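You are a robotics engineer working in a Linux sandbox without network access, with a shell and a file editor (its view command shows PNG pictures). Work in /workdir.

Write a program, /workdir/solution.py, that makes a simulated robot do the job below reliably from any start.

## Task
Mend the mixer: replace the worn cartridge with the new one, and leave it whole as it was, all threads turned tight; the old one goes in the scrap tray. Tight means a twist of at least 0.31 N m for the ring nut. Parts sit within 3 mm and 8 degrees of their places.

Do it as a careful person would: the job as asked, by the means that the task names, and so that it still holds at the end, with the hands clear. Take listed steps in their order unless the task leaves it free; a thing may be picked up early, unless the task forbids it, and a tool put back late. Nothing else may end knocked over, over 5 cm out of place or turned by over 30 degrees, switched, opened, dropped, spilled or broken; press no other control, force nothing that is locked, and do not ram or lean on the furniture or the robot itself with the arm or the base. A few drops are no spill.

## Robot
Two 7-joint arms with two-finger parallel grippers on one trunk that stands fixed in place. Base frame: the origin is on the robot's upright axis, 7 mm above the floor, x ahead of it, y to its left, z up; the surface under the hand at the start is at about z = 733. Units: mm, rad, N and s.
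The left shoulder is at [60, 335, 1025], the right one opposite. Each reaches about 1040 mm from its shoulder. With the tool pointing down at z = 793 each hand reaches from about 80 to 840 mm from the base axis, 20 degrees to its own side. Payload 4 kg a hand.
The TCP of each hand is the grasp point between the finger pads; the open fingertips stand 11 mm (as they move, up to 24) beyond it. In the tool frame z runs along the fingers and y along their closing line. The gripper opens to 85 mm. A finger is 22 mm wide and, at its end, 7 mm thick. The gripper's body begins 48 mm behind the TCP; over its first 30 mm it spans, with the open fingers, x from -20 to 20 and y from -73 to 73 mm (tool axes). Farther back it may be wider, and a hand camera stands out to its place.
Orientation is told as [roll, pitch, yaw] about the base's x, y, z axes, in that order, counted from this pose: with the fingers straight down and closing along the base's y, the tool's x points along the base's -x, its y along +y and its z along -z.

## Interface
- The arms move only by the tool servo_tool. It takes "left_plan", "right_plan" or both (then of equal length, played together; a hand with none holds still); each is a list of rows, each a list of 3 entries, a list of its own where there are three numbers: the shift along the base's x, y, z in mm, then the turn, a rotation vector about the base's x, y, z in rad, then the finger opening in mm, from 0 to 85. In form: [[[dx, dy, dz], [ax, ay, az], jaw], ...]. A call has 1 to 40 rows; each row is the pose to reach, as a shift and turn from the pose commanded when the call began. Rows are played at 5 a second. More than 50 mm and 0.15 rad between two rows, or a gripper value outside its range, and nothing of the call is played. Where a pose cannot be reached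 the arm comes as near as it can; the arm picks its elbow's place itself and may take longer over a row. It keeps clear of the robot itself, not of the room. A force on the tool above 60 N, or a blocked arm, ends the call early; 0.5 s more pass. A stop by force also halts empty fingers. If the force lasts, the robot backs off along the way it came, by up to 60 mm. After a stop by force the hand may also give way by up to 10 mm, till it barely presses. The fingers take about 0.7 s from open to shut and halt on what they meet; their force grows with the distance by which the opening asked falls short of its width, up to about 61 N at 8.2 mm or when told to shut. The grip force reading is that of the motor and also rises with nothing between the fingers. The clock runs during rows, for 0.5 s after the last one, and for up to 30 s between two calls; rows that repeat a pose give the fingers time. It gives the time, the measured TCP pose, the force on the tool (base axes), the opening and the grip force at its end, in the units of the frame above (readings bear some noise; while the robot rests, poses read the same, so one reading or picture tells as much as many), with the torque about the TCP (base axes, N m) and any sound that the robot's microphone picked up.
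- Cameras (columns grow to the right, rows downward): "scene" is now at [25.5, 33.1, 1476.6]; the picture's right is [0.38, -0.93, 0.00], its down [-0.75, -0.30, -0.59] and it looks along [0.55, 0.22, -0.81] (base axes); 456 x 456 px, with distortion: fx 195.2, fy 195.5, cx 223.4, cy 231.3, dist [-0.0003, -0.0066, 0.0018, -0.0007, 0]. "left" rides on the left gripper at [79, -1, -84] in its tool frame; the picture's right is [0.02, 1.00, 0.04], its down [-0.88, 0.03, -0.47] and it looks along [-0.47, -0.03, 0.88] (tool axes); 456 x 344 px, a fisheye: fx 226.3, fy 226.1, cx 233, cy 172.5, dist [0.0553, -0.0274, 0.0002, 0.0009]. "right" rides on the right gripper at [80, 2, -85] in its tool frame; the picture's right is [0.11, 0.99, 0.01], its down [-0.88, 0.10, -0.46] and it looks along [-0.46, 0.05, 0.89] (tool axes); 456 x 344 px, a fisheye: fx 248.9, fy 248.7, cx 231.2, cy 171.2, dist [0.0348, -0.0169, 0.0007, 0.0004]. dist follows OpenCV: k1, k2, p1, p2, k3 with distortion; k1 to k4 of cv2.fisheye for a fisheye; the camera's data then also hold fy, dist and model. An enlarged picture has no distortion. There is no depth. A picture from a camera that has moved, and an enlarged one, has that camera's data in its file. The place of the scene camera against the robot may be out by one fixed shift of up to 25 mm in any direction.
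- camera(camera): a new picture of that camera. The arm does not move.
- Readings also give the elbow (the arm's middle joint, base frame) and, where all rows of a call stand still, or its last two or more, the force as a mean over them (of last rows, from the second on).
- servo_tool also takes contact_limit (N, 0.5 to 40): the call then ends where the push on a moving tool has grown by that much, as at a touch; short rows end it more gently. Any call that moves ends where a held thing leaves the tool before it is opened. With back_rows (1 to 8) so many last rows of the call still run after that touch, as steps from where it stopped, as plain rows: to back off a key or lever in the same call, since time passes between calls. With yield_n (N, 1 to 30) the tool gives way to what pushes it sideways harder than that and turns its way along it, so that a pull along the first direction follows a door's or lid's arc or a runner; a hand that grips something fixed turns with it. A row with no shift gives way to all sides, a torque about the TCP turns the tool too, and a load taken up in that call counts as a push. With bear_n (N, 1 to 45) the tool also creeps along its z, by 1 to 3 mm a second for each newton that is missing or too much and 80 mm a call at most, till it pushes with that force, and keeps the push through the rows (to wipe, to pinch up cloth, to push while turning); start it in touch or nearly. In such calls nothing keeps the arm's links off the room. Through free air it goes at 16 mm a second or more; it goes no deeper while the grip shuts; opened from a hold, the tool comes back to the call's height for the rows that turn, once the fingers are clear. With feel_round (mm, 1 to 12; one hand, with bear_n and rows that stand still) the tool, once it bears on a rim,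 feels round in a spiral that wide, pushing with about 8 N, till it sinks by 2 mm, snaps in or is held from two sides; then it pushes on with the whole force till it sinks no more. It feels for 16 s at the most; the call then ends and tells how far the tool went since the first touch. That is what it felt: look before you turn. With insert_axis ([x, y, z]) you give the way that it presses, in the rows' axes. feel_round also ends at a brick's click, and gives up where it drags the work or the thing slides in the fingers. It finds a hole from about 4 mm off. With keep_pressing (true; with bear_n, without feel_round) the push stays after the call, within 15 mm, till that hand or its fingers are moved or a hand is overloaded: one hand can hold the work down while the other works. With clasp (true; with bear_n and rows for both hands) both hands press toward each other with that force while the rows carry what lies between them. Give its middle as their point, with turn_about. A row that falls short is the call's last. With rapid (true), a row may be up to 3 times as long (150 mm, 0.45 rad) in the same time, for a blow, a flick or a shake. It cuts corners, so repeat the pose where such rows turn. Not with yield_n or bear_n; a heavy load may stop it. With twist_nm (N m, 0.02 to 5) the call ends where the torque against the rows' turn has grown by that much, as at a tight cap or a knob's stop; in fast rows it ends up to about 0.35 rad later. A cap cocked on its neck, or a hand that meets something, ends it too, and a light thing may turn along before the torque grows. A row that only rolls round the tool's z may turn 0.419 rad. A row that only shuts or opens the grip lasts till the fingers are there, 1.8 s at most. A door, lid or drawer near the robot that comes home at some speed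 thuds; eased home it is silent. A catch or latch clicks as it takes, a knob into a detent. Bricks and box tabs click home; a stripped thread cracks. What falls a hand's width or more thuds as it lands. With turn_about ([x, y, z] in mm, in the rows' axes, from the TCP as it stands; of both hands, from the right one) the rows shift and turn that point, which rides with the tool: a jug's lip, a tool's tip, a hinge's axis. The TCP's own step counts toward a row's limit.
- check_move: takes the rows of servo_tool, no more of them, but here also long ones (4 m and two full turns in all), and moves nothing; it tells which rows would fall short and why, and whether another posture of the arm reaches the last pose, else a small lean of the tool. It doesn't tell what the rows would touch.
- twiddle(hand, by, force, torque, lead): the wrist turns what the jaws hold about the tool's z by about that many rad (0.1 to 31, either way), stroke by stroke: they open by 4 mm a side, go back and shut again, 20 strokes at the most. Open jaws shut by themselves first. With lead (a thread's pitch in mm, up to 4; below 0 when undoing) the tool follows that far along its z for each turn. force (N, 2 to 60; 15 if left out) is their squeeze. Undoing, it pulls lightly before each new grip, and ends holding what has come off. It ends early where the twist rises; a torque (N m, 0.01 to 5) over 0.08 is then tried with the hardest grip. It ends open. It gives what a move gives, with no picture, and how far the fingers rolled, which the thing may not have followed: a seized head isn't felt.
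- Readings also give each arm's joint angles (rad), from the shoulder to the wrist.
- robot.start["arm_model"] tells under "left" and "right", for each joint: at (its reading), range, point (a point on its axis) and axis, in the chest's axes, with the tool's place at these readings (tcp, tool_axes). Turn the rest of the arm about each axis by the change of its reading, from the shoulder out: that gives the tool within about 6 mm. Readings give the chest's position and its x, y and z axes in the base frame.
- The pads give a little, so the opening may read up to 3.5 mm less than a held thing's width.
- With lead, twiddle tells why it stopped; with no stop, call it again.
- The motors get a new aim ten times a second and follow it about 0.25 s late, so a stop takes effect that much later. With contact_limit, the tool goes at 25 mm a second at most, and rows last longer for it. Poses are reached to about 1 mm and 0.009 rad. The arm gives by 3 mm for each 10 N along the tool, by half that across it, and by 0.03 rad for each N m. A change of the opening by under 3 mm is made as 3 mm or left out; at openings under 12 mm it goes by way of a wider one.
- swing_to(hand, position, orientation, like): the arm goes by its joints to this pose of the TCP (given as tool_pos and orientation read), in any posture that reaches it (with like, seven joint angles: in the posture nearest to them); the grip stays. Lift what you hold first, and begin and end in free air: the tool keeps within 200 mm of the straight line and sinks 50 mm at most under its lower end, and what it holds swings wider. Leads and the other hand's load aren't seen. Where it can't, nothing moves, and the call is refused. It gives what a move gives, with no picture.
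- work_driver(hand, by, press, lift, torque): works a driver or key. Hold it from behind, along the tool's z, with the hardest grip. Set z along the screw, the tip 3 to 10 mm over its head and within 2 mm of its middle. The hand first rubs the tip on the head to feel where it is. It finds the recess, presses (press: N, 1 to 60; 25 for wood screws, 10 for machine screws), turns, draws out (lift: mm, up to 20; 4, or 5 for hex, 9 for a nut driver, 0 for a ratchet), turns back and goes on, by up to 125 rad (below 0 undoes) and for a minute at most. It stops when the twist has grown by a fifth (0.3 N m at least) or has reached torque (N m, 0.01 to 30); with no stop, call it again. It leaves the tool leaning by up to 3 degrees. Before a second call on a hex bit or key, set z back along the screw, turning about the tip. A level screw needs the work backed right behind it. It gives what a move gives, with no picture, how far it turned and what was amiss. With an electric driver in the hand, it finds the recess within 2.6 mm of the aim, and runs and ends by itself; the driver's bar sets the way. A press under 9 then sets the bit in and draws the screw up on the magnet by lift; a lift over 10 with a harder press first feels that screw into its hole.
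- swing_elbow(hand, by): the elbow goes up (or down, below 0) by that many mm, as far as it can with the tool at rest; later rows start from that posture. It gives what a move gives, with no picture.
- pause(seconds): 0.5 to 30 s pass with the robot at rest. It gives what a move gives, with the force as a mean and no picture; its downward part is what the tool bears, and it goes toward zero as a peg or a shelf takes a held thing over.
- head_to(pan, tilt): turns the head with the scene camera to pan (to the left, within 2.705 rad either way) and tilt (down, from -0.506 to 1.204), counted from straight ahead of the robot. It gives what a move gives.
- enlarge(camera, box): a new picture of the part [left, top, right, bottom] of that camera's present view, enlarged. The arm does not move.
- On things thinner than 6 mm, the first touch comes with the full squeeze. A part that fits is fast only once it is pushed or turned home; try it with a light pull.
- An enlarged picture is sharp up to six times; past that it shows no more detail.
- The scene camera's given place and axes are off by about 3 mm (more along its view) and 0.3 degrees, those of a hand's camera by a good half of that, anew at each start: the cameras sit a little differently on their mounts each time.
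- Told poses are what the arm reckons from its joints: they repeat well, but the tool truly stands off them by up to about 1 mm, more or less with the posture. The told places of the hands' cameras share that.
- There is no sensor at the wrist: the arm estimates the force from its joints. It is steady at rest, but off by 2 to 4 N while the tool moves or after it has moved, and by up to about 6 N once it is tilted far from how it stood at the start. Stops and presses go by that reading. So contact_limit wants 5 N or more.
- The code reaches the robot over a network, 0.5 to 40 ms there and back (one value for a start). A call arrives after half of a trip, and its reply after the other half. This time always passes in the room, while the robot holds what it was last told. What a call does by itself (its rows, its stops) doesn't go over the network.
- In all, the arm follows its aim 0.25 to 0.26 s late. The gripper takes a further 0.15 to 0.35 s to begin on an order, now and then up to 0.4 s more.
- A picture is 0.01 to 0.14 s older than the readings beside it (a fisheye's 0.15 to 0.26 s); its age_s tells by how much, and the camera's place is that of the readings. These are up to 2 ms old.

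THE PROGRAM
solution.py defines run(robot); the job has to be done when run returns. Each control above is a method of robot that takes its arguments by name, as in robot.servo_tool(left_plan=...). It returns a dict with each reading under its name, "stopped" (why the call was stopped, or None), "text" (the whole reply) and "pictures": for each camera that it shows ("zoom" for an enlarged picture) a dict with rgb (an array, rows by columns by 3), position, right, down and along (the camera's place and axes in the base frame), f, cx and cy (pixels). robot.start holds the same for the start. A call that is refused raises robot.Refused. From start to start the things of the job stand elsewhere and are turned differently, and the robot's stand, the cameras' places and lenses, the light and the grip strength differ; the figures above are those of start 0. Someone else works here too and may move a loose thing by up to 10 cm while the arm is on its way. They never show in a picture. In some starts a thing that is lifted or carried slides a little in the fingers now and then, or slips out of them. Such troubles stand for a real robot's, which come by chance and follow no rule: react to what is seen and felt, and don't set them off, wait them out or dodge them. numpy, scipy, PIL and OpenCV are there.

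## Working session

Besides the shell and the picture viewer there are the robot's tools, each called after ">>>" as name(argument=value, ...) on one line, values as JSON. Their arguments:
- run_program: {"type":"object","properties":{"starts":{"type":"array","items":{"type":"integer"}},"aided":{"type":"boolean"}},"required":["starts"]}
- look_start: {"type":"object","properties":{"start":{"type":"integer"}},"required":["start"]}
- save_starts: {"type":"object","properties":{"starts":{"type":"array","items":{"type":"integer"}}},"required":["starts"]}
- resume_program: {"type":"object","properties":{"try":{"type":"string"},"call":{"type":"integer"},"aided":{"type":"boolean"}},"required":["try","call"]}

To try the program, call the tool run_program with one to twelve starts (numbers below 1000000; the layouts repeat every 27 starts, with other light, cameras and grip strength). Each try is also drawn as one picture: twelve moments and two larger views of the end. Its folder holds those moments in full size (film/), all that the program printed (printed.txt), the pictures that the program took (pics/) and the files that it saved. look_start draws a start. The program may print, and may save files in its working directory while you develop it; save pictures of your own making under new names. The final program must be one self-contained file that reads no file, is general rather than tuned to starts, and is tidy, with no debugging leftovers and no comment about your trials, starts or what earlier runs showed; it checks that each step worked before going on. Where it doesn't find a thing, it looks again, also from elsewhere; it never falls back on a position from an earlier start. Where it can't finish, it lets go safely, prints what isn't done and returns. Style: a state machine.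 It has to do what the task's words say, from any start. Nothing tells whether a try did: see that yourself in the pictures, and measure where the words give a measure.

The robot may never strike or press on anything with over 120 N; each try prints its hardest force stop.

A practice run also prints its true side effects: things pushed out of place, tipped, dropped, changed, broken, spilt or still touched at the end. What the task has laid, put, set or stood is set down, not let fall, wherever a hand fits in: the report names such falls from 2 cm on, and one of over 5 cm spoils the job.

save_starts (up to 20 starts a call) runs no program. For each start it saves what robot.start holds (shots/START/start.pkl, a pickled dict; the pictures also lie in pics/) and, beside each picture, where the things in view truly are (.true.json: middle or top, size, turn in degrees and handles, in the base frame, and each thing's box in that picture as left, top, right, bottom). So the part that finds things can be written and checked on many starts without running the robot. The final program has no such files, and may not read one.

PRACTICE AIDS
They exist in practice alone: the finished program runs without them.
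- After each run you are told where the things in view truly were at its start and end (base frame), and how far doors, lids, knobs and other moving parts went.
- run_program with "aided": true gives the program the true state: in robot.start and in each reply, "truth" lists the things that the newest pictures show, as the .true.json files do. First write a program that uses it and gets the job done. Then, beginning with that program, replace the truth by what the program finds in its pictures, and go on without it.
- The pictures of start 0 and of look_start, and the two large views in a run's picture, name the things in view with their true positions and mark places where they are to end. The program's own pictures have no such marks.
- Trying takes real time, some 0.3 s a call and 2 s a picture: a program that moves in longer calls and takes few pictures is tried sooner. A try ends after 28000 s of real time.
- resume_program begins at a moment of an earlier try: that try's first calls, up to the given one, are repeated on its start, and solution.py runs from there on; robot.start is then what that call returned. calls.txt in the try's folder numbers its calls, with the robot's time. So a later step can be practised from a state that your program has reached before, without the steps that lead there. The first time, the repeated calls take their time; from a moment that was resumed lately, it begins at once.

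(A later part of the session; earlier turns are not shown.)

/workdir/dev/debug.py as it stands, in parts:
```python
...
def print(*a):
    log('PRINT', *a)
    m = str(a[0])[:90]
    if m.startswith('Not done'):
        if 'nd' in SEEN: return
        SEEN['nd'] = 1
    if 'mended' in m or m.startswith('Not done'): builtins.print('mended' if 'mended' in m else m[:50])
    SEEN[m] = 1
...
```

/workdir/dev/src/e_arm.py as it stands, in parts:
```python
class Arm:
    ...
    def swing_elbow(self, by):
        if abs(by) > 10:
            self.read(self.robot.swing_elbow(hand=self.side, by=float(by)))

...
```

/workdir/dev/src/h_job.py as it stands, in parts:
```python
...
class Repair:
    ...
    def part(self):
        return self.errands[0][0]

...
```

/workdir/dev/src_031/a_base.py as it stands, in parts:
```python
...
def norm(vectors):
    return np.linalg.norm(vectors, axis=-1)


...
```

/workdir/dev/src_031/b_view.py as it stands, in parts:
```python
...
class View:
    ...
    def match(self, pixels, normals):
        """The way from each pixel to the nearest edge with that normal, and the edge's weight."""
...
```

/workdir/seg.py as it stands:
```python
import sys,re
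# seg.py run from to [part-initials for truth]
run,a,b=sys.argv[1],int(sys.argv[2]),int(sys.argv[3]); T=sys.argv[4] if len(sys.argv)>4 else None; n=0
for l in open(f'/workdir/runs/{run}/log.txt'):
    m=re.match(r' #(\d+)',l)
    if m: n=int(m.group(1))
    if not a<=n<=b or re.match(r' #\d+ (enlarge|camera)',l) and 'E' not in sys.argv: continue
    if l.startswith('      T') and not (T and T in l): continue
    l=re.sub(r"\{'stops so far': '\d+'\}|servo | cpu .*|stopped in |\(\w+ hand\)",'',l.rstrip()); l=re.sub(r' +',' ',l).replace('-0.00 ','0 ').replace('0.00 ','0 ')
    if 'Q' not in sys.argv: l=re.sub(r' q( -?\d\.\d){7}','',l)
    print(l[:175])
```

View /workdir/tmp/m.png

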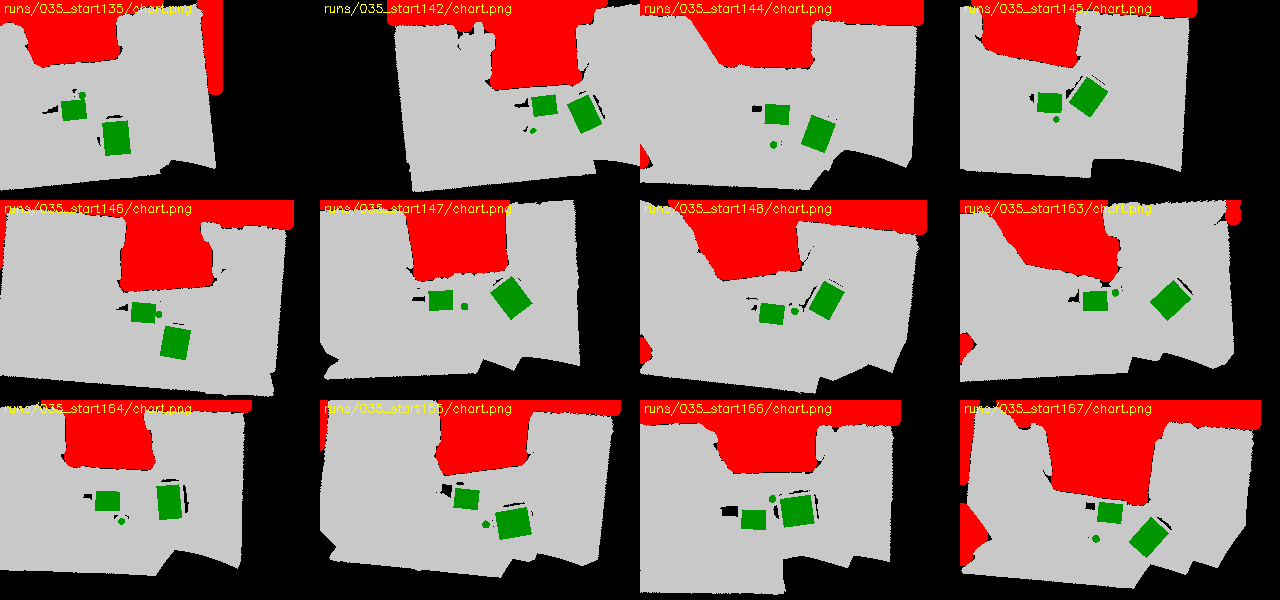

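```bash
cd /workdir; f() { python seg.py $1 $2 $3 "T $4" Q | grep -v "likelier\|fit " | sed -E 's/ Tz [-0-9.]+//' | cut -c1-175; }; f 035_start147 446 472 worn; grep "#469" runs/035_start147/log.txt | cut -c150-500; f 035_start147 506 526 worn;  f 035_start145 553 572 worn
```

```text
 #446 l t865.6 3x[1.5 0.1 -5.0|0 0 0.00|49] -> 768.5 124.5 786.5 | -0.300 0.002 1.606 F -0.3 0.7 1.4 gap 49.1 q -0.0 1.3 -1.2 0.9 1.4 1.2 0.7
 #447 l t867.1 5x[7.0 0.1 -22.7|0 0 -0.00|49] {'contact_limit': 10} -> 774.8 124.7 763.1 | -0.300 -0.005 1.599 F -0.7 0.7 1.9 gap 49.1 q -0.0 1.4 -1.1 0.9 1.4 1.2 0.7
 #449 l t870.4 2x[0.0 0.0 0.0|0 0 0.00|0] -> 775.5 124.5 763.8 | -0.300 -0.005 1.599 F -0.2 1.0 1.9 gap 31.9 q -0.0 1.4 -1.1 0.9 1.4 1.2 0.7
 T worn cartridge [784.0, 105.0, 748.0] 1.0 90 [724.0, 772.0]
== lift worn cartridge call 449 t 870.4
 #450 l t872.6 9x[-14.2 -0.5 46.0|0 0 0.00|0] -> 761.2 124.1 809.8 | -0.300 -0.005 1.599 F 0.3 1.7 -0.4 gap 31.9 q -0.0 1.3 -1.2 1.0 1.3 1.2 0.7
 T worn cartridge [770.0, 105.0, 794.0] 1.0 90 [770.0, 818.0]
 slid [ 0.8 0.4 -0. ] [ 2. -0. -0.]
== choose worn cartridge call 451 t 872.6
== scrap worn cartridge call 451 t 872.6
 #453 l t875.0 6x[0.0 0.0 77.0|0 0 0.00|0] -> 761.2 123.6 886.8 | -0.300 -0.004 1.599 F 0.1 -0.1 -0.8 gap 31.9 q -0.0 1.2 -1.2 0.9 1.3 1.4 0.7
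 T worn cartridge [770.0, 104.0, 871.0] 1.0 90 [847.0, 895.0]
 #454 l t877.5 10x[-80.3 -209.3 -0.1|0 0 -0.26|0] -> 680.8 -85.4 886.5 | -0.302 -0.009 1.337 F -0.2 1.0 -0.9 gap 31.9 q 0.3 1.2 -1.2 0.8 1.3 1.4 0.7
 T worn cartridge [684.0, -106.0, 871.0] -14.0 90 [847.0, 895.0]
 #457 l t879.2 5x[16.4 -57.2 0.0|0 0 -0.00|0] -> 697.4 -142.2 886.0 | -0.302 -0.009 1.337 F -1.4 1.4 0.3 gap 31.9 q 0.6 1.3 -1.2 0.3 1.3 1.5 1.0
 T worn cartridge [701.0, -163.0, 871.0] -13.0 90 [847.0, 895.0]
 #458 l t880.9 6x[6.7 -5.8 -92.3|0 0 0.00|0] -> 704.2 -147.6 793.8 | -0.302 -0.009 1.339 F 0.3 1.7 0.9 gap 31.9 q 0.6 1.4 -1.2 0.4 1.3 1.3 0.9
 T worn cartridge [708.0, -169.0, 779.0] -13.0 90 [755.0, 803.0]
 slid [ 0.8 0.5 -0.2] [ 2. -0. -0.]
 #460 l t882.6 3x[-0.2 -0.2 -13.8|-0.01 -0.01 -0.00|0] -> 703.6 -149.0 780.5 | -0.316 -0.007 1.337 F 1.3 0.9 -0.6 gap 31.9 q 0.5 1.4 -1.1 0.4 1.3 1.3 0.8
 T worn cartridge [707.0, -170.0, 765.0] -14.0 90 [741.0, 789.0]
 #461 l t884.6 5x[0.2 0.4 -17.4|0 0 0.00|0] {'contact_limit': 6.0} -> 705.0 -148.7 767.6 | -0.319 -0.005 1.337 F 0.9 0.7 1.1 gap 31.9 q 0.5 1.5 -1.1 0.4 1.3 1.3 0.8 S
 T worn cartridge [709.0, -170.0, 753.0] -14.0 90 [729.0, 777.0]
 #462 l t885.9 2x[0.0 0.0 0.0|0 0 0.00|49] -> 703.8 -148.7 767.4 | -0.319 -0.005 1.337 F 1.4 0.7 0.5 gap 48.7 q 0.5 1.5 -1.1 0.4 1.3 1.3 0.8
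 T worn cartridge [708.0, -170.0, 753.0] -14.0 90 [729.0, 777.0]
 #463 l t887.4 5x[-14.8 3.3 46.0|0 0 0.00|49] -> 689.1 -144.8 813.1 | -0.314 -0.008 1.337 F -0.4 -0.2 1.4 gap 48.7 q 0.5 1.4 -1.1 0.5 1.3 1.3 0.8
 #466 l t891.2 5x[0.0 0.0 60.0|0 0 0.00|49] -> 689.3 -145.2 873.6 | -0.314 -0.007 1.337 F 0.5 1.1 0.7 gap 48.7 q 0.5 1.3 -1.1 0.4 1.3 1.4 0.9
 #467 l t895.3 18x[-61.4 48.7 0.0|-0.19 0.30 1.55|49] -> 627.6 -96.1 874.1 | 0.005 0.004 2.897 F 1.6 -0.4 -0.3 gap 48.7 q 0.5 1.3 -1.2 0.3 1.1 1.7 -0.6
 #468 l t900.8 25x[-40.2 32.5 -0.2|1.05 -1.72 -1.04|49] -> 587.6 -64.2 873.0 | -1.869 0.006 1.346 F 0.1 1.5 1.9 gap 48.7 q 1.0 1.4 0.1 1.8 2.3 1.8 -1.7
 #469 l t901.9 8x[0.1 0.2 -167.5|0 0 -0.00|49] -> 588.0 -63.0 845.4 | -1.869 0.005 1.347 F -0.9 1.9 1.8 gap 48.7 q 1.1 1.5 0.2 1.7 2.3 1.8 -1.7 STOP row 4 : the arm w
PRINT Setback in SCRAP: row 4 : the arm was blocked (hand on something outside); the commanded pose is now the measured one
== recover worn cartridge call 469 t 901.9
 #470 l t902.9 2x[0.0 0.0 0.0|0 0 0.00|49] -> 588.1 -62.9 845.7 | -1.869 0.005 1.346 F -0.8 1.9 1.8 gap 48.7 q 1.1 1.5 0.2 1.7 2.3 1.8 -1.7 
 #471 l t905.0 10x[-85.8 19.4 -27.0|0 0 0.00|49] -> 527.8 -48.1 827.9 | -1.869 0.005 1.346 F 0.3 0.2 1.7 gap 48.7 q 1.3 1.5 0.2 1.8 2.1 1.8 -1.9 STOP row 9 : the arm 
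== find worn cartridge call 471 t 905.0
 #472 l t908.0 12x[0.0 0.0 277.6|0 0 0.00|49] -> 527.9 -48.5 1106.4 | -1.869 0.005 1.346 F -0.3 0.9 0.6 gap 48.7 q 1.3 0.8 0.4 2.2 2.3 1.5 -1.6 
 1.7 2.3 1.8 -1.7 STOP stopped in row 4 (left hand): the arm was blocked (hand on s {'the left wrist leant on something, up to 32 N': '', 'stops so far': '1'}
 #506 r t1015.6 2x[0.0 0.0 0.0|0 0 0.00|0] -> 712.9 -150.8 767.2 | 0.002 -0.002 1.332 F 1.8 0.3 2.8 gap 31.9 q 0.2 1.2 -0.3 0.8 0.3 1.2 -2.2 
 T worn cartridge [708.0, -171.0, 753.0] -14.0 90 [729.0, 777.0]
== lift worn cartridge call 506 t 1015.6
 #507 r t1017.7 8x[0.0 0.0 46.0|0 0 0.00|0] -> 712.5 -150.2 813.5 | 0.002 -0.004 1.332 F -0.9 0.0 0.0 gap 31.9 q 0.2 1.1 -0.3 0.8 0.3 1.3 -2.2 
 T worn cartridge [708.0, -170.0, 799.0] -14.0 90 [775.0, 823.0]
 slid [ 0.2 0.1 -0.2] [-0. -0. -0.]
== choose worn cartridge call 508 t 1017.7
== scrap worn cartridge call 508 t 1017.7
 T worn cartridge [708.0, -170.0, 798.0] -14.0 90 [774.0, 822.0]
 #510 r t1020.2 6x[0.0 0.0 76.2|0 0 0.00|0] -> 712.7 -150.5 889.5 | 0.002 -0.002 1.332 F 1.0 1.1 -0.5 gap 31.9 q 0.2 1.1 -0.3 0.6 0.2 1.5 -2.2 
 T worn cartridge [708.0, -170.0, 875.0] -14.0 90 [851.0, 899.0]
 #511 r t1021.7 5x[10.3 54.1 -0.1|0 0 0.00|0] -> 722.2 -96.5 888.6 | 0.004 -0.002 1.330 F 1.2 0.0 0.4 gap 31.9 q 0.3 1.2 -0.2 0.3 0.2 1.6 -2.2 
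 T worn cartridge [718.0, -116.0, 874.0] -14.0 90 [850.0, 898.0]
 #512 r t1022.6 2x[0.4 0.1 0.3|0 0 0.00|0] -> 723.5 -95.9 889.7 | 0.002 -0.002 1.332 F 0.6 0.4 1.3 gap 31.9 q 0.3 1.2 -0.2 0.3 0.2 1.6 -2.2 
 T worn cartridge [719.0, -116.0, 875.0] -14.0 90 [851.0, 899.0]
 #515 r t1024.4 5x[-11.7 -53.0 0.0|0 0 0.00|0] -> 711.1 -149.2 888.7 | 0.004 -0.002 1.332 F 0.7 0.5 1.8 gap 31.9 q 0.2 1.1 -0.3 0.6 0.3 1.5 -2.2 
 T worn cartridge [707.0, -169.0, 874.0] -14.0 90 [850.0, 898.0]
 #516 r t1026.1 6x[0.2 0.0 -100.0|0 0 -0.00|0] -> 711.4 -149.4 789.1 | 0.002 -0.002 1.332 F 0.5 1.8 1.3 gap 31.9 q 0.2 1.1 -0.3 0.8 0.3 1.2 -2.2 
 T worn cartridge [707.0, -169.0, 775.0] -14.0 90 [751.0, 799.0]
 slid [ 0.2 -0.3 0.1] [-1. -0. -0.]
 #518 r t1027.8 3x[0.5 -0.0 -14.3|0 0.02 -0.00|0] -> 712.0 -149.2 775.0 | 0.028 -0.003 1.332 F -0.5 0.4 -0.2 gap 31.9 q 0.2 1.2 -0.3 0.7 0.2 1.3 -2.2 
 T worn cartridge [707.0, -169.0, 760.0] -14.0 90 [736.0, 784.0]
 #519 r t1029.3 5x[-0.0 -0.0 -17.3|0 0 -0.00|0] {'contact_limit': 6.0} -> 712.6 -149.2 767.1 | 0.028 -0.003 1.332 F 0.5 0.4 1.7 gap 31.9 q 0.2 1.2 -0.3 0.7 0.2 1.3 -2
 T worn cartridge [708.0, -169.0, 753.0] -14.0 90 [729.0, 777.0]
 #520 r t1030.6 2x[0.0 0.0 0.0|0 0 0.00|49] -> 712.6 -149.2 767.1 | 0.028 -0.003 1.332 F 0.0 0.4 1.4 gap 49.1 q 0.2 1.2 -0.3 0.7 0.2 1.3 -2.2 
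 T worn cartridge [707.0, -169.0, 753.0] -14.0 90 [729.0, 777.0]
 #521 r t1032.1 5x[1.2 -0.4 46.0|0 0 0.00|49] -> 713.4 -149.2 813.8 | 0.027 -0.004 1.332 F -0.6 -1.1 0.0 gap 49.1 q 0.2 1.1 -0.3 0.7 0.2 1.3 -2.2 
 #523 check right hand would fall short: row 11, 12, 13, 14, 15, 16, 17, 18, 19, 20 (row 11: joint 4 at its end (1 is at the shoulder); short by 15.0 mm and 0.192 rad; no clea
 #524 r t1037.2 13x[-68.2 -18.3 292.4|0 0 0.00|49] -> 645.4 -168.0 1105.6 | 0.027 -0.004 1.330 F -0.6 -0.3 0.7 gap 49.1 q 0.2 0.9 -0.3 0.3 0.2 2.0 -2.1 
 #525 swing r t1040.7 -> 444.1 -539.0 1083.2 | 0.000 0.002 0.941 F 0.3 0.7 0.3 gap 49.1 q -0.5 0.3 0.0 1.4 -0.0 1.5 -1.7 
 #526 check right hand would fall short: row 12, 13, 14, 15, 16, 17, 18, 19, 20 (row 12: joint 4 at its end (1 is at the shoulder); short by 6.0 mm and 0.105 rad; no clear pos
PRINT Setback in SCRAP: the arm cannot follow the way
== recover worn cartridge call 526 t 1040.7
 #553 l t1175.2 2x[0.0 0.0 0.0|0 0 0.00|0] -> 801.6 300.5 774.4 | -0.148 -0.002 1.939 F -1.4 0.9 -1.5 gap 34.0 q -0.1 1.4 -1.0 0.6 1.1 1.3 0.8
 T worn cartridge [813.0, 282.0, 758.0] 21.0 90 [733.0, 783.0]
== lift worn cartridge call 553 t 1175.2
 #554 l t1177.3 8x[-6.5 -2.5 46.0|0 0 0.00|0] -> 795.5 297.6 820.4 | -0.148 -0.002 1.939 F -1.2 -0.4 -1.1 gap 34.0 q -0.1 1.3 -1.0 0.6 1.1 1.4 0.8
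 T worn cartridge [807.0, 279.0, 804.0] 21.0 90 [779.0, 829.0]
 slid [0.4 0.7 0.5] [-1. -0. 0.]
== choose worn cartridge call 555 t 1177.3
== scrap worn cartridge call 555 t 1177.3
 #557 l t1179.5 6x[0.0 0.0 84.3|0 0 0.00|0] -> 795.1 297.0 904.9 | -0.148 -0.004 1.939 F -2.7 2.0 -2.6 gap 34.0 q -0.1 1.2 -1.0 0.4 1.0 1.6 0.9
 T worn cartridge [806.0, 278.0, 889.0] 22.0 90 [863.0, 914.0]
 #558 l t1181.6 8x[-127.9 -87.7 -0.3|0 0 -0.00|0] -> 666.9 209.5 904.1 | -0.148 -0.002 1.939 F -1.3 1.3 -1.1 gap 34.0 q -0.2 1.0 -1.1 1.2 1.0 1.4 0.4
 T worn cartridge [678.0, 191.0, 888.0] 22.0 90 [862.0, 913.0]
 #561 l t1183.3 5x[48.0 -38.8 0.0|0 0 -0.00|0] -> 715.6 171.5 904.2 | -0.148 -0.002 1.939 F -3.5 1.9 0.6 gap 34.0 q -0.0 1.1 -1.1 0.9 1.0 1.5 0.5
 T worn cartridge [727.0, 153.0, 888.0] 22.0 90 [863.0, 913.0]
 #562 l t1185.2 7x[-0.2 -0.4 -100.5|0 0 0.00|0] -> 715.1 171.0 803.7 | -0.148 -0.002 1.939 F -0.6 0.0 -3.0 gap 34.0 q -0.1 1.2 -1.0 1.0 1.1 1.3 0.4
 T worn cartridge [726.0, 152.0, 787.0] 22.0 90 [762.0, 813.0]
 slid [0.2 0.7 0.4] [-1. 1. 0.]
 #564 l t1186.7 3x[0.0 0.1 -13.9|-0.01 -0.01 0.00|0] -> 715.3 170.9 790.1 | -0.148 0.005 1.939 F -2.2 2.1 0.0 gap 34.0 q -0.1 1.2 -1.0 1.0 1.1 1.3 0.4
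 T worn cartridge [726.0, 152.0, 774.0] 21.0 90 [749.0, 799.0]
 #565 l t1188.5 5x[-0.1 0.0 -17.3|0 0 0.00|0] {'contact_limit': 6.0} -> 715.6 170.4 778.2 | -0.157 0.012 1.939 F -0.5 0.6 -0.3 gap 34.0 q -0.1 1.2 -1.0 1.0 1.1 1.2 0.4
 T worn cartridge [727.0, 151.0, 762.0] 21.0 90 [737.0, 788.0]
 #566 l t1189.8 2x[0.0 0.0 0.0|0 0 0.00|50] -> 715.6 170.4 778.2 | -0.157 0.012 1.939 F -0.3 0.5 -0.5 gap 50.0 q -0.1 1.2 -1.0 1.0 1.1 1.2 0.4
 T worn cartridge [727.0, 151.0, 762.0] 21.0 90 [737.0, 787.0]
 #567 l t1191.3 5x[-7.0 -2.1 46.0|0 0 0.00|50] -> 707.7 168.3 824.7 | -0.157 0.014 1.939 F -1.7 1.5 -1.1 gap 50.0 q -0.1 1.2 -1.0 1.0 1.1 1.3 0.4
 #569 check left hand would fall short: row 8, 9, 10, 11, 12, 13, 14, 15 (row 8: joint 6 at its end (1 is at the shoulder); short by 15.0 mm and 0.105 rad; no clear posture re
 #570 l t1195.9 13x[-17.0 4.9 293.1|0 0 0.00|50] -> 690.8 173.6 1117.0 | -0.157 0.012 1.939 F -2.2 -0.9 -2.5 gap 50.0 q 0.2 0.9 -1.0 0.3 1.0 1.9 0.8
 #571 swing l t1199.5 -> 444.2 538.8 1083.0 | -0.004 -0.004 1.937 F 0.2 1.3 1.4 gap 50.0 q -0.5 0.3 -0.0 1.4 0.0 1.5 1.7
 #572 check left hand would fall short: row 7, 8, 9, 10, 11, 12, 13, 14, 15 (row 7: joint 6 at its end (1 is at the shoulder); short by 8.0 mm and 0.052 rad; no clear posture 
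PRINT Setback in SCRAP: the arm cannot follow the way
== recover worn cartridge call 572 t 1199.5
```

```bash
cd /workdir; f() { python seg.py $1 $2 $3 "T $4" Q | grep -v "likelier\|fit " | sed -E 's/ Tz [-0-9.]+//' | cut -c1-175; }; f 035_start146 461 484 nut; grep "#47[01] " runs/035_start146/log.txt | cut -c150-500
```

```text
 #461 l t1021.3 9x[0.3 163.5 -2.1|0 0 0.00|85] -> 460.2 200.4 889.2 | -2.985 1.552 -1.413 F -2.6 -2.0 1.5 gap 85.1 q -1.2 2.0 -1.5 1.8 0.4 0.9 1.5 {'the left upper arm 
 #462 r t1022.1 1x[0.0 -0.0 0.0|0 0 0.00|0] -> 460.3 0.2 890.3 | -1.571 -0.005 3.138 F -0.8 0.2 -0.3 gap 45.6 q -0.3 1.2 -0.5 1.9 -1.4 1.1 1.5 {'hardest press of base, 
 #463 l t1025.8 16x[0.0 0.0 0.0|1.58 0 0.00|85] -> 460.1 199.8 888.3 | 0.000 0.007 1.573 F 1.2 -1.0 0.6 gap 85.1 q -0.4 0.7 -1.1 1.8 0.7 1.1 0.6 {'hardest press of ba
 #464 r t1029.5 16x[0.0 0.0 0.0|-1.57 0 0.00|0] -> 460.8 0.4 891.2 | 0.000 0.007 3.138 F 0.1 -0.7 -1.2 gap 45.6 q 0.9 0.6 0.3 1.5 -0.2 1.0 -0.5 {'hardest press of bas
 #465 l t1032.1 10x[0.0 0.0 225.9|0 0 0.00|85] -> 460.1 200.4 1114.8 | -0.004 0.002 1.571 F -0.2 -1.6 -0.3 gap 84.8 q -0.4 0.5 -1.3 1.3 0.5 1.6 0.8 {'hardest press of
 #466 swing l t1036.0 -> 444.1 538.4 1083.1 | -0.002 -0.002 1.939 F -0.8 -1.5 -0.1 gap 84.8 q -0.5 0.3 -0.0 1.4 0.0 1.5 1.7 {'hardest press of base, trunk or arm so fa
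== park ring nut call 466 t 1036.0
 #468 r t1038.1 7x[-80.2 80.0 0.0|0 0.01 -0.00|0] -> 380.6 80.2 890.1 | -0.005 -0.006 3.138 F 0.4 -2.3 -1.0 gap 45.6 q 1.1 0.6 0.3 1.5 -0.2 1.0 -0.7 {'hardest press o
 #469 r t1040.0 7x[-0.2 -0.2 -101.9|0 0 0.00|0] -> 380.1 81.1 793.3 | -0.011 -0.004 3.138 F -1.3 -1.9 7.4 gap 45.6 q 1.1 0.8 0.3 1.6 -0.3 0.8 -0.7 {'hardest press of b
 slid [ 1.3 0. -0.3] [-0. -1. 0.]
 #471 r t1041.7 4x[1.4 -1.2 -18.6|-0.01 0.02 0.00|0] -> 381.3 81.9 792.4 | -0.009 -0.014 3.140 F -8.0 -8.1 37.8 gap 45.6 q 1.1 0.8 0.3 1.6 -0.3 0.8 -0.7 {'hardest pres
PRINT Setback in PARK: the hand fell short of its goal
== recover ring nut call 471 t 1041.7
 #472 r t1042.6 2x[0.0 0.0 0.0|0 0 0.00|0] -> 381.3 82.0 792.4 | -0.009 -0.014 3.135 F -8.4 -8.0 39.1 gap 45.6 q 1.1 0.8 0.3 1.6 -0.3 0.8 -0.7 {'hardest press of base
 #473 r t1044.4 6x[0.7 -0.5 53.0|0 0 0.00|0] -> 381.9 78.6 823.3 | 0.010 -0.028 3.134 F 0.7 -0.8 -1.3 gap 45.6 q 1.1 0.8 0.3 1.5 -0.3 0.9 -0.7 {'hardest press of base
== choose ring nut call 473 t 1044.4
== park ring nut call 473 t 1044.4
 #475 r t1045.4 2x[-0.6 -1.6 0.0|-0.01 0.01 -0.01|0] -> 381.3 77.0 822.6 | 0.019 -0.037 3.133 F 1.4 -0.2 -0.5 gap 45.6 q 1.1 0.8 0.3 1.5 -0.3 0.9 -0.7 {'hardest press 
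PRINT Setback in PARK: the hand fell short of its goal
== recover ring nut call 475 t 1045.4
 #476 r t1046.3 2x[0.0 0.0 0.0|0 0 0.00|0] -> 381.3 77.0 822.9 | 0.017 -0.037 3.133 F 1.4 0.0 -0.5 gap 45.6 q 1.1 0.8 0.3 1.5 -0.3 0.9 -0.7 {'hardest press of base, tr
 #477 r t1048.1 6x[2.0 1.0 53.0|0 0 0.00|0] -> 383.3 78.1 875.8 | 0.020 -0.036 3.133 F 0.4 -1.2 -1.3 gap 45.6 q 1.1 0.7 0.3 1.5 -0.2 1.1 -0.7 {'hardest press of base,
== park ring nut call 477 t 1048.1
 #479 r t1049.1 2x[-1.8 1.9 0.0|0.02 -0.01 -0.00|0] -> 381.8 80.2 876.4 | -0.004 -0.021 3.133 F -0.3 -1.2 -1.3 gap 45.6 q 1.1 0.7 0.3 1.5 -0.2 1.0 -0.7 {'hardest pres
 #480 r t1050.8 6x[-0.2 -0.2 -87.3|0 0 0.00|0] -> 382.3 80.5 792.5 | -0.007 -0.019 3.133 F -0.1 -1.5 6.7 gap 45.6 q 1.1 0.8 0.3 1.6 -0.3 0.8 -0.7 {'hardest press of ba
 slid [ 1.5 -0.1 0.4] [-0. -1. 0.]
 #482 r t1052.5 4x[-0.6 -0.5 -18.6|-0.01 0 0.00|0] -> 382.2 80.5 792.4 | -0.009 -0.016 3.131 F -7.0 -9.4 40.0 gap 45.6 q 1.1 0.8 0.3 1.6 -0.3 0.8 -0.7 {'hardest press 
PRINT Setback in PARK: the hand fell short of its goal
== recover ring nut call 482 t 1052.5
 #483 r t1053.5 2x[0.0 0.0 0.0|0 0 0.00|0] -> 382.2 80.5 792.4 | -0.007 -0.016 3.131 F -7.3 -9.9 40.2 gap 45.6 q 1.1 0.8 0.3 1.6 -0.3 0.8 -0.7 {'hardest press of base, 
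 #484 r t1055.2 6x[0.8 -0.5 53.0|0 0 0.00|0] -> 381.1 78.4 823.1 | 0.009 -0.025 3.133 F 1.4 -0.8 -0.9 gap 45.6 q 1.1 0.8 0.3 1.5 -0.3 0.9 -0.7 {'hardest press of base
== choose ring nut call 484 t 1055.2
== park ring nut call 484 t 1055.2

 1.6 -0.3 0.8 -0.7  {'hardest press of base, trunk or arm so far': '36 N'}
```

```bash
cd /workdir; awk '/^ #/{n=$1} /T mixer lever/{print n, $0}' runs/035_start146/log.txt | tail -6; awk '/^ #/{n=$1} /T dome/{print n, $0}' runs/035_start146/log.txt | tail -4; python seg.py 035_start146 100 112 | grep "fit \|==" | tail -5;  python seg.py 035_start146 436 452 X Q | grep "^ #" | cut -c1-160;  ls runs/035_start146/pics | tail -3; cat dev/picmap.py | head -20
```

```text
#491       T mixer lever [393.0, 75.0, 756.0] 59.0 0 [740.0, 771.0]
#495       T mixer lever [393.0, 75.0, 756.0] 59.0 0 [741.0, 771.0]
#502       T mixer lever [394.0, 76.0, 756.0] 59.0 0 [740.0, 771.0]
#506       T mixer lever [394.0, 76.0, 756.0] 59.0 0 [741.0, 771.0]
#512       T mixer lever [394.0, 76.0, 756.0] 59.0 0 [740.0, 771.0]
#516       T mixer lever [394.0, 76.0, 756.0] 59.0 0 [741.0, 771.0]
#195       T dome cover [635.0, 153.0, 914.0] -94.0 0 [903.0, 924.0]
#196       T dome cover [650.0, 135.0, 821.0] -41.0 0 [811.0, 832.0]
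#410       T dome cover [717.0, 109.0, 752.0] -126.0 176 [739.0, 765.0]
#411       T dome cover [719.0, 109.0, 751.0] -106.0 180 [741.0, 761.0]
 fit see_part sup 0.56 d [ 0.33 -0.12 0.34] deg [-0.21 -0.1 0.02] at [566.09 -29.91 743.41] yaw 65.4
 fit see_part sup 0.68 d [0.03 0. 0.07] deg [ 0. -0. 0.02] at [566.13 -29.91 743.48] yaw 65.5
 fit see_part sup 0.49 d [ 0.27 -0.18 -0.04] deg [ 0.08 0.18 -0.02] at [566.35 -30.07 743.44] yaw 65.4
 fit see_part sup 0.60 d [ 0.03 -0.02 0.1 ] deg [-0. 0. -0.2] at [566.37 -30.08 743.55] yaw 65.2
== lift lever call 111 t 221.7
 #437 l t978.6 3x[0.3 -0.7 -5.0|0 0 -0.00|62] -> 647.2 165.6 885.2 | -0.002 0.000 -3.110 F 0.4 -1.0 1.6 Tz 0.27 gap 62.1 q -0.1 1.0 -1.0 1.1 0.8 1.4 -0.8
 #438 l t979.9 4x[-0.1 -0.4 -16.2|0 0 -0.00|62] {'contact_limit': 10} -> 647.1 165.1 869.0 | -0.002 0.000 -3.110 F 0.7 -0.6 1.5 Tz 0.08 gap 62.1 q -0.1 1.1 -1.0
 #440 l t981.4 3x[0.0 0.0 -5.0|0 0 0.00|62] -> 646.8 165.4 863.8 | -0.002 0.000 -3.110 F -0.2 -0.7 1.3 Tz 0.08 gap 62.1 q -0.1 1.1 -1.0 1.1 0.8 1.4 -0.8
 #441 l t983.1 6x[0.1 -0.3 -26.7|0 0 -0.00|62] {'contact_limit': 10} -> 646.9 164.6 836.8 | 0.000 0.002 -3.119 F 0.0 -1.4 1.1 Tz 0.23 gap 62.1 q -0.1 1.1 -1.0 1
 #443 l t985.5 2x[0.0 0.0 0.0|0 0 0.00|0] -> 647.1 164.7 837.6 | 0.000 0.002 -3.119 F 0.0 -1.4 1.1 Tz 0.21 gap 45.6 q -0.1 1.1 -1.0 1.1 0.9 1.3 -0.8
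 #444 l t987.9 9x[0.0 0.0 53.0|0 0 0.00|0] -> 647.2 164.4 890.8 | 0.000 0.003 -3.119 F -0.8 -0.8 0.7 Tz -0.01 gap 45.6 q -0.1 1.0 -1.0 1.1 0.8 1.4 -0.8
 #447 l t989.7 4x[0.0 0.0 24.5|0 0 0.00|0] -> 646.9 164.0 914.9 | 0.000 0.002 -3.119 F -0.5 -1.4 -0.8 Tz -0.1 gap 45.6 q -0.1 1.0 -1.0 1.0 0.8 1.5 -0.7
 #448 l t993.9 18x[-187.1 -127.9 -0.1|0 0 -1.60|0] -> 460.1 36.3 914.9 | 0.003 0.007 1.576 F 0.3 -0.2 -0.5 Tz 0.03 gap 45.6 q -0.0 1.0 -1.4 1.5 1.0 1.4 0.2
 #449 l t995.2 4x[-0.1 0.1 -24.1|0 0 -0.00|0] -> 459.6 37.0 890.5 | 0.004 -0.002 1.567 F 0.5 -1.3 1.1 Tz 0.02 gap 45.6 q -0.0 1.0 -1.3 1.5 1.0 1.4 0.2
 #450 l t999.3 18x[0.1 -0.2 0.1|-1.59 0 0.00|0] -> 459.8 36.1 891.8 | -2.462 1.559 -0.895 F -2.5 -2.0 1.1 Tz 0.42 gap 45.6 q -0.8 2.1 -1.6 1.9 0.9 0.6 1.2 {'the
 #452 r t1002.8 14x[15.5 319.0 0.0|0 0 -1.20|85] -> 459.6 -219.4 1082.7 | 0.002 0.002 -3.135 F 1.3 -0.6 -0.3 Tz -0.15 gap 85.1 q 0.5 0.2 0.3 1.5 -0.1 1.4 -0.2 {
746_zoom.png
765_zoom.json
765_zoom.png
import glob,re
def picmap(run):
    """call number -> picture file"""
    calls=[int(m.group(1)) for l in open(f'/workdir/runs/{run}/log.txt') for m in [re.match(r' #(\d+) (enlarge|camera)',l)] if m]
    files=sorted((f for f in glob.glob(f'/workdir/runs/{run}/pics/*.png') if not f.split('/')[-1].startswith('000')),key=lambda f:int(f.split('/')[-1].split('_')[0]))
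    return dict(zip(calls,files))
```

```bash
cd /workdir; awk '/^ #/{n=$1} /T mixer lever/{k=int($4/8) int($5/8); gsub(/[\[,]/,"",$4); k=int($4/10)"_"int($5/10); if(k!=p) print n, $0; p=k}' runs/035_start146/log.txt | tail -8; python seg.py 035_start146 113 126 | grep "fit \|==" | tail -5; cat > moved.py <<'E'
import sys,re,glob,numpy as np
# things that moved on the table while not held
for run in sys.argv[1:]:
  for d in sorted(glob.glob(f'/workdir/runs/{run}*')):
    T={};n=0;st='';out=[]
    try: L=open(d+'/log.txt')
    except Exception: continue
    for l in L:
        m=re.match(r' #(\d+)',l)
        if m: n=int(m.group(1))
        m=re.match(r'== (\w+) (.*) call',l)
        if m: st,part=m.groups()
        m=re.match(r' +T (.*?) \[(.*?)\] (\S+) (\S+)',l)
        if m:
            k=m.group(1).replace('mixer ',''); p=np.array(eval(m.group(2)))
            if k in T and np.linalg.norm((p-T[k][0])[:2])>6 and abs(p[2]-T[k][0][2])<3 and p[2]<795 and m.group(4)==T[k][1]:
                out.append(f'{k}@{n}({st} {part[:5]}) {np.linalg.norm((p-T[k][0])[:2]):.0f};')
            T[k]=p,m.group(4)
    if out: print(d.split('/')[-1].replace('start',''),*out[:5])
E
python moved.py 02[6-9] 03[0-5]
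```

```text
#1 T mixer lever 636.0 112.0, 874.0] -94.0 3 [856.0, 892.0]
#58 T mixer lever 555.0 111.0, 915.0] -94.0 1 [898.0, 931.0]
#59 T mixer lever 554.0 -56.0, 762.0] 66.0 6 [740.0, 784.0]
#116 T mixer lever 488.0 92.0, 810.0] 66.0 0 [795.0, 826.0]
#148 T mixer lever 392.0 76.0, 756.0] 59.0 0 [741.0, 771.0]
 fit see_part sup 0.63 d [-0.17 -0.03 -0.58] deg [0. 0. 0.] at [499.65 120.01 739.39] yaw 64.9
 fit see_part sup 0.73 d [0.03 0.01 0.14] deg [ 0. 0. -0.1] at [499.67 120.02 739.53] yaw 65.2
== choose lever call 123 t 234.9
== choose stop ring call 123 t 234.9
== take_off stop ring call 123 t 234.9
026_28 ring nut@229(pick_up ring ) 76; ring nut@230(pick_up ring ) 9;
026_33 ring nut@132(recover ring ) 6; new cartridge@217(recover new c) 18; new cartridge@380(hand_over new c) 30;
026_37 ring nut@195(pick_up ring ) 91;
027_55 dome cover@309(recover dome ) 352; dome cover@310(recover dome ) 163; dome cover@311(recover dome ) 73;
027_56 new cartridge@34(choose lever) 24;
027_58 ring nut@546(recover ring ) 7;
027_59 stop ring@161(choose dome ) 10;
027_60 stop ring@512(choose ring ) 251; stop ring@513(choose ring ) 174; ring nut@513(choose ring ) 9; stop ring@514(choose ring ) 184; stop ring@515(recover ring ) 127;
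027_64 new cartridge@33(choose lever) 14; stop ring@1144(choose new c) 15; lever@1144(choose new c) 37;
027_66 dome cover@508(choose dome ) 262; dome cover@509(choose dome ) 321; dome cover@511(recover dome ) 17; new cartridge@774(choose worn ) 30;
027_67 stop ring@150(park stop ) 60; ring nut@318(park ring ) 57; new cartridge@411(choose new c) 30;
028_30 new cartridge@198(recover new c) 11;
028_86 ring nut@211(pick_up ring ) 76;
031_116 lever@430(lift lever) 24;
031_83 ring nut@225(pick_up ring ) 58; ring nut@226(pick_up ring ) 12;
031_90 ring nut@217(pick_up ring ) 87;
032_108 lever@348(pick_up lever) 88;
032_118 ring nut@209(pick_up ring ) 79;
033_135 ring nut@227(pick_up ring ) 81;
033_82 ring nut@272(pick_up ring ) 89;
035_135 scrap tray@46(choose lever) 35; stop ring@172(park stop ) 38;
035_144 stop ring@419(choose ring ) 245;
035_145 new cartridge@52(choose lever) 57; stop ring@279(park stop ) 21; worn cartridge@519(choose worn ) 13; new cartridge@733(lift new c) 13;
035_146 scrap tray@59(choose lever) 13; lever@148(inspect stop ) 96;
035_147 stop ring@211(park stop ) 34;
035_148 lever@81(park lever) 7;
035_163 new cartridge@782(choose worn ) 10;
035_164 new cartridge@45(choose lever) 91;
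035_165 stop ring@175(park stop ) 14;
035_167 ring nut@320(park ring ) 31;
```

```bash
cd /workdir; cat > solution.py <<'E'
import numpy as np
def run(robot):
    side='left' if robot.start['left_finger_gap']<70 else 'right'; o=1 if side=='left' else -1
    def show(tag, r): print(tag, np.round(r[side+'_tool_pos']).tolist(), np.round(r[side+'_joint angles'],1).tolist(), np.round(r[side+'_elbow']).tolist(), (r['stopped'] or '')[:70], r['time_s'])
    show('start', robot.start)
    r=robot.swing_elbow(hand=side, by=400); show('swing', r); print(r['text'][:200])
    show('roll', robot.servo_tool(**{side+'_plan':[[[0,0,0],[-o*1.57*(k+1)/18,0,0],0] for k in range(18)]}))
E
python - <<'E'
import re,glob
for d in sorted(glob.glob('/workdir/runs/03[0-5]*')):
    on=False;k=0
    for l in open(d+'/log.txt'):
        if l.startswith('=='): on=l.startswith('== hand_over');k=0
        m=re.match(r' #(\d+) servo (\w).*-> 4[56]\d\.\d (\S+) .* q((?: -?\d\.\d){7})',l)
        if on and m and not k:
            k=1; q=m.group(4).split()
            if float(q[2])>0.1: print(d[-12:],m.group(1,2,3),*q)
E
```

```text
Traceback (most recent call last):
  File "<stdin>", line 4, in <module>
FileNotFoundError: [Errno 2] No such file or directory: '/workdir/runs/030_start89/log.txt'
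```

>>> resume_program(try="035_start135", call=312)

```text
start 135: the program ran to its end; ended at 574 s after 2 calls; force stops 0; side effects: mixer nut is still touched; picture: runs/039_start135/film.png
truly, at the start (base frame, mm): new cartridge middle [726.0, 388.0, 769.0], turned -31.0 degrees; mixer lever middle [646.0, 460.0, 868.0], turned -84.0 degrees; dome cover middle [649.0, 429.0, 840.0], turned -84.0 degrees; scrap tray top [511.0, 220.0, 737.0], turned -85.0 degrees
truly, at the end (base frame, mm): new cartridge middle [726.0, 388.0, 769.0], turned -31.0 degrees; mixer lever middle [433.0, 16.0, 748.0], turned -31.0 degrees; ring nut middle [460.0, 15.0, 882.0], turned 180.0 degrees; dome cover middle [500.0, 439.0, 743.0], turned -84.0 degrees; worn cartridge middle [649.0, 427.0, 841.0], turned -84.0 degrees; scrap tray top [486.0, 196.0, 737.0], turned -85.0 degrees; scrap tray middle [486.0, 196.0, 746.0], turned -85.0 degrees
start [460.0, 36.0, 883.0] [-0.0, 1.1, -1.4, 1.6, 1.1, 1.5, 0.1] [432.0, 349.0, 1220.0]  566.8
swing [459.0, 36.0, 883.0] [0.4, 0.6, -0.3, 1.6, 0.2, 1.0, 0.8] [287.0, 233.0, 1366.0]  569.7
time_s: 569.7
left_tool_pos: [459.3, 35.6, 882.7]
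left_orientation: [0.002, 0.002, 1.567]
left_wrist_force: [2.7, -1.5, -3.3]
left_torque: [0.26, 0.19, 0.06]
left_finger_gap: 45.5
left_grip_force: 56.
roll [460.0, 36.0, 883.0] [-0.8, 1.8, -1.3, 1.9, -0.0, 0.4, 2.0] [337.0, 632.0, 928.0]  573.8
```

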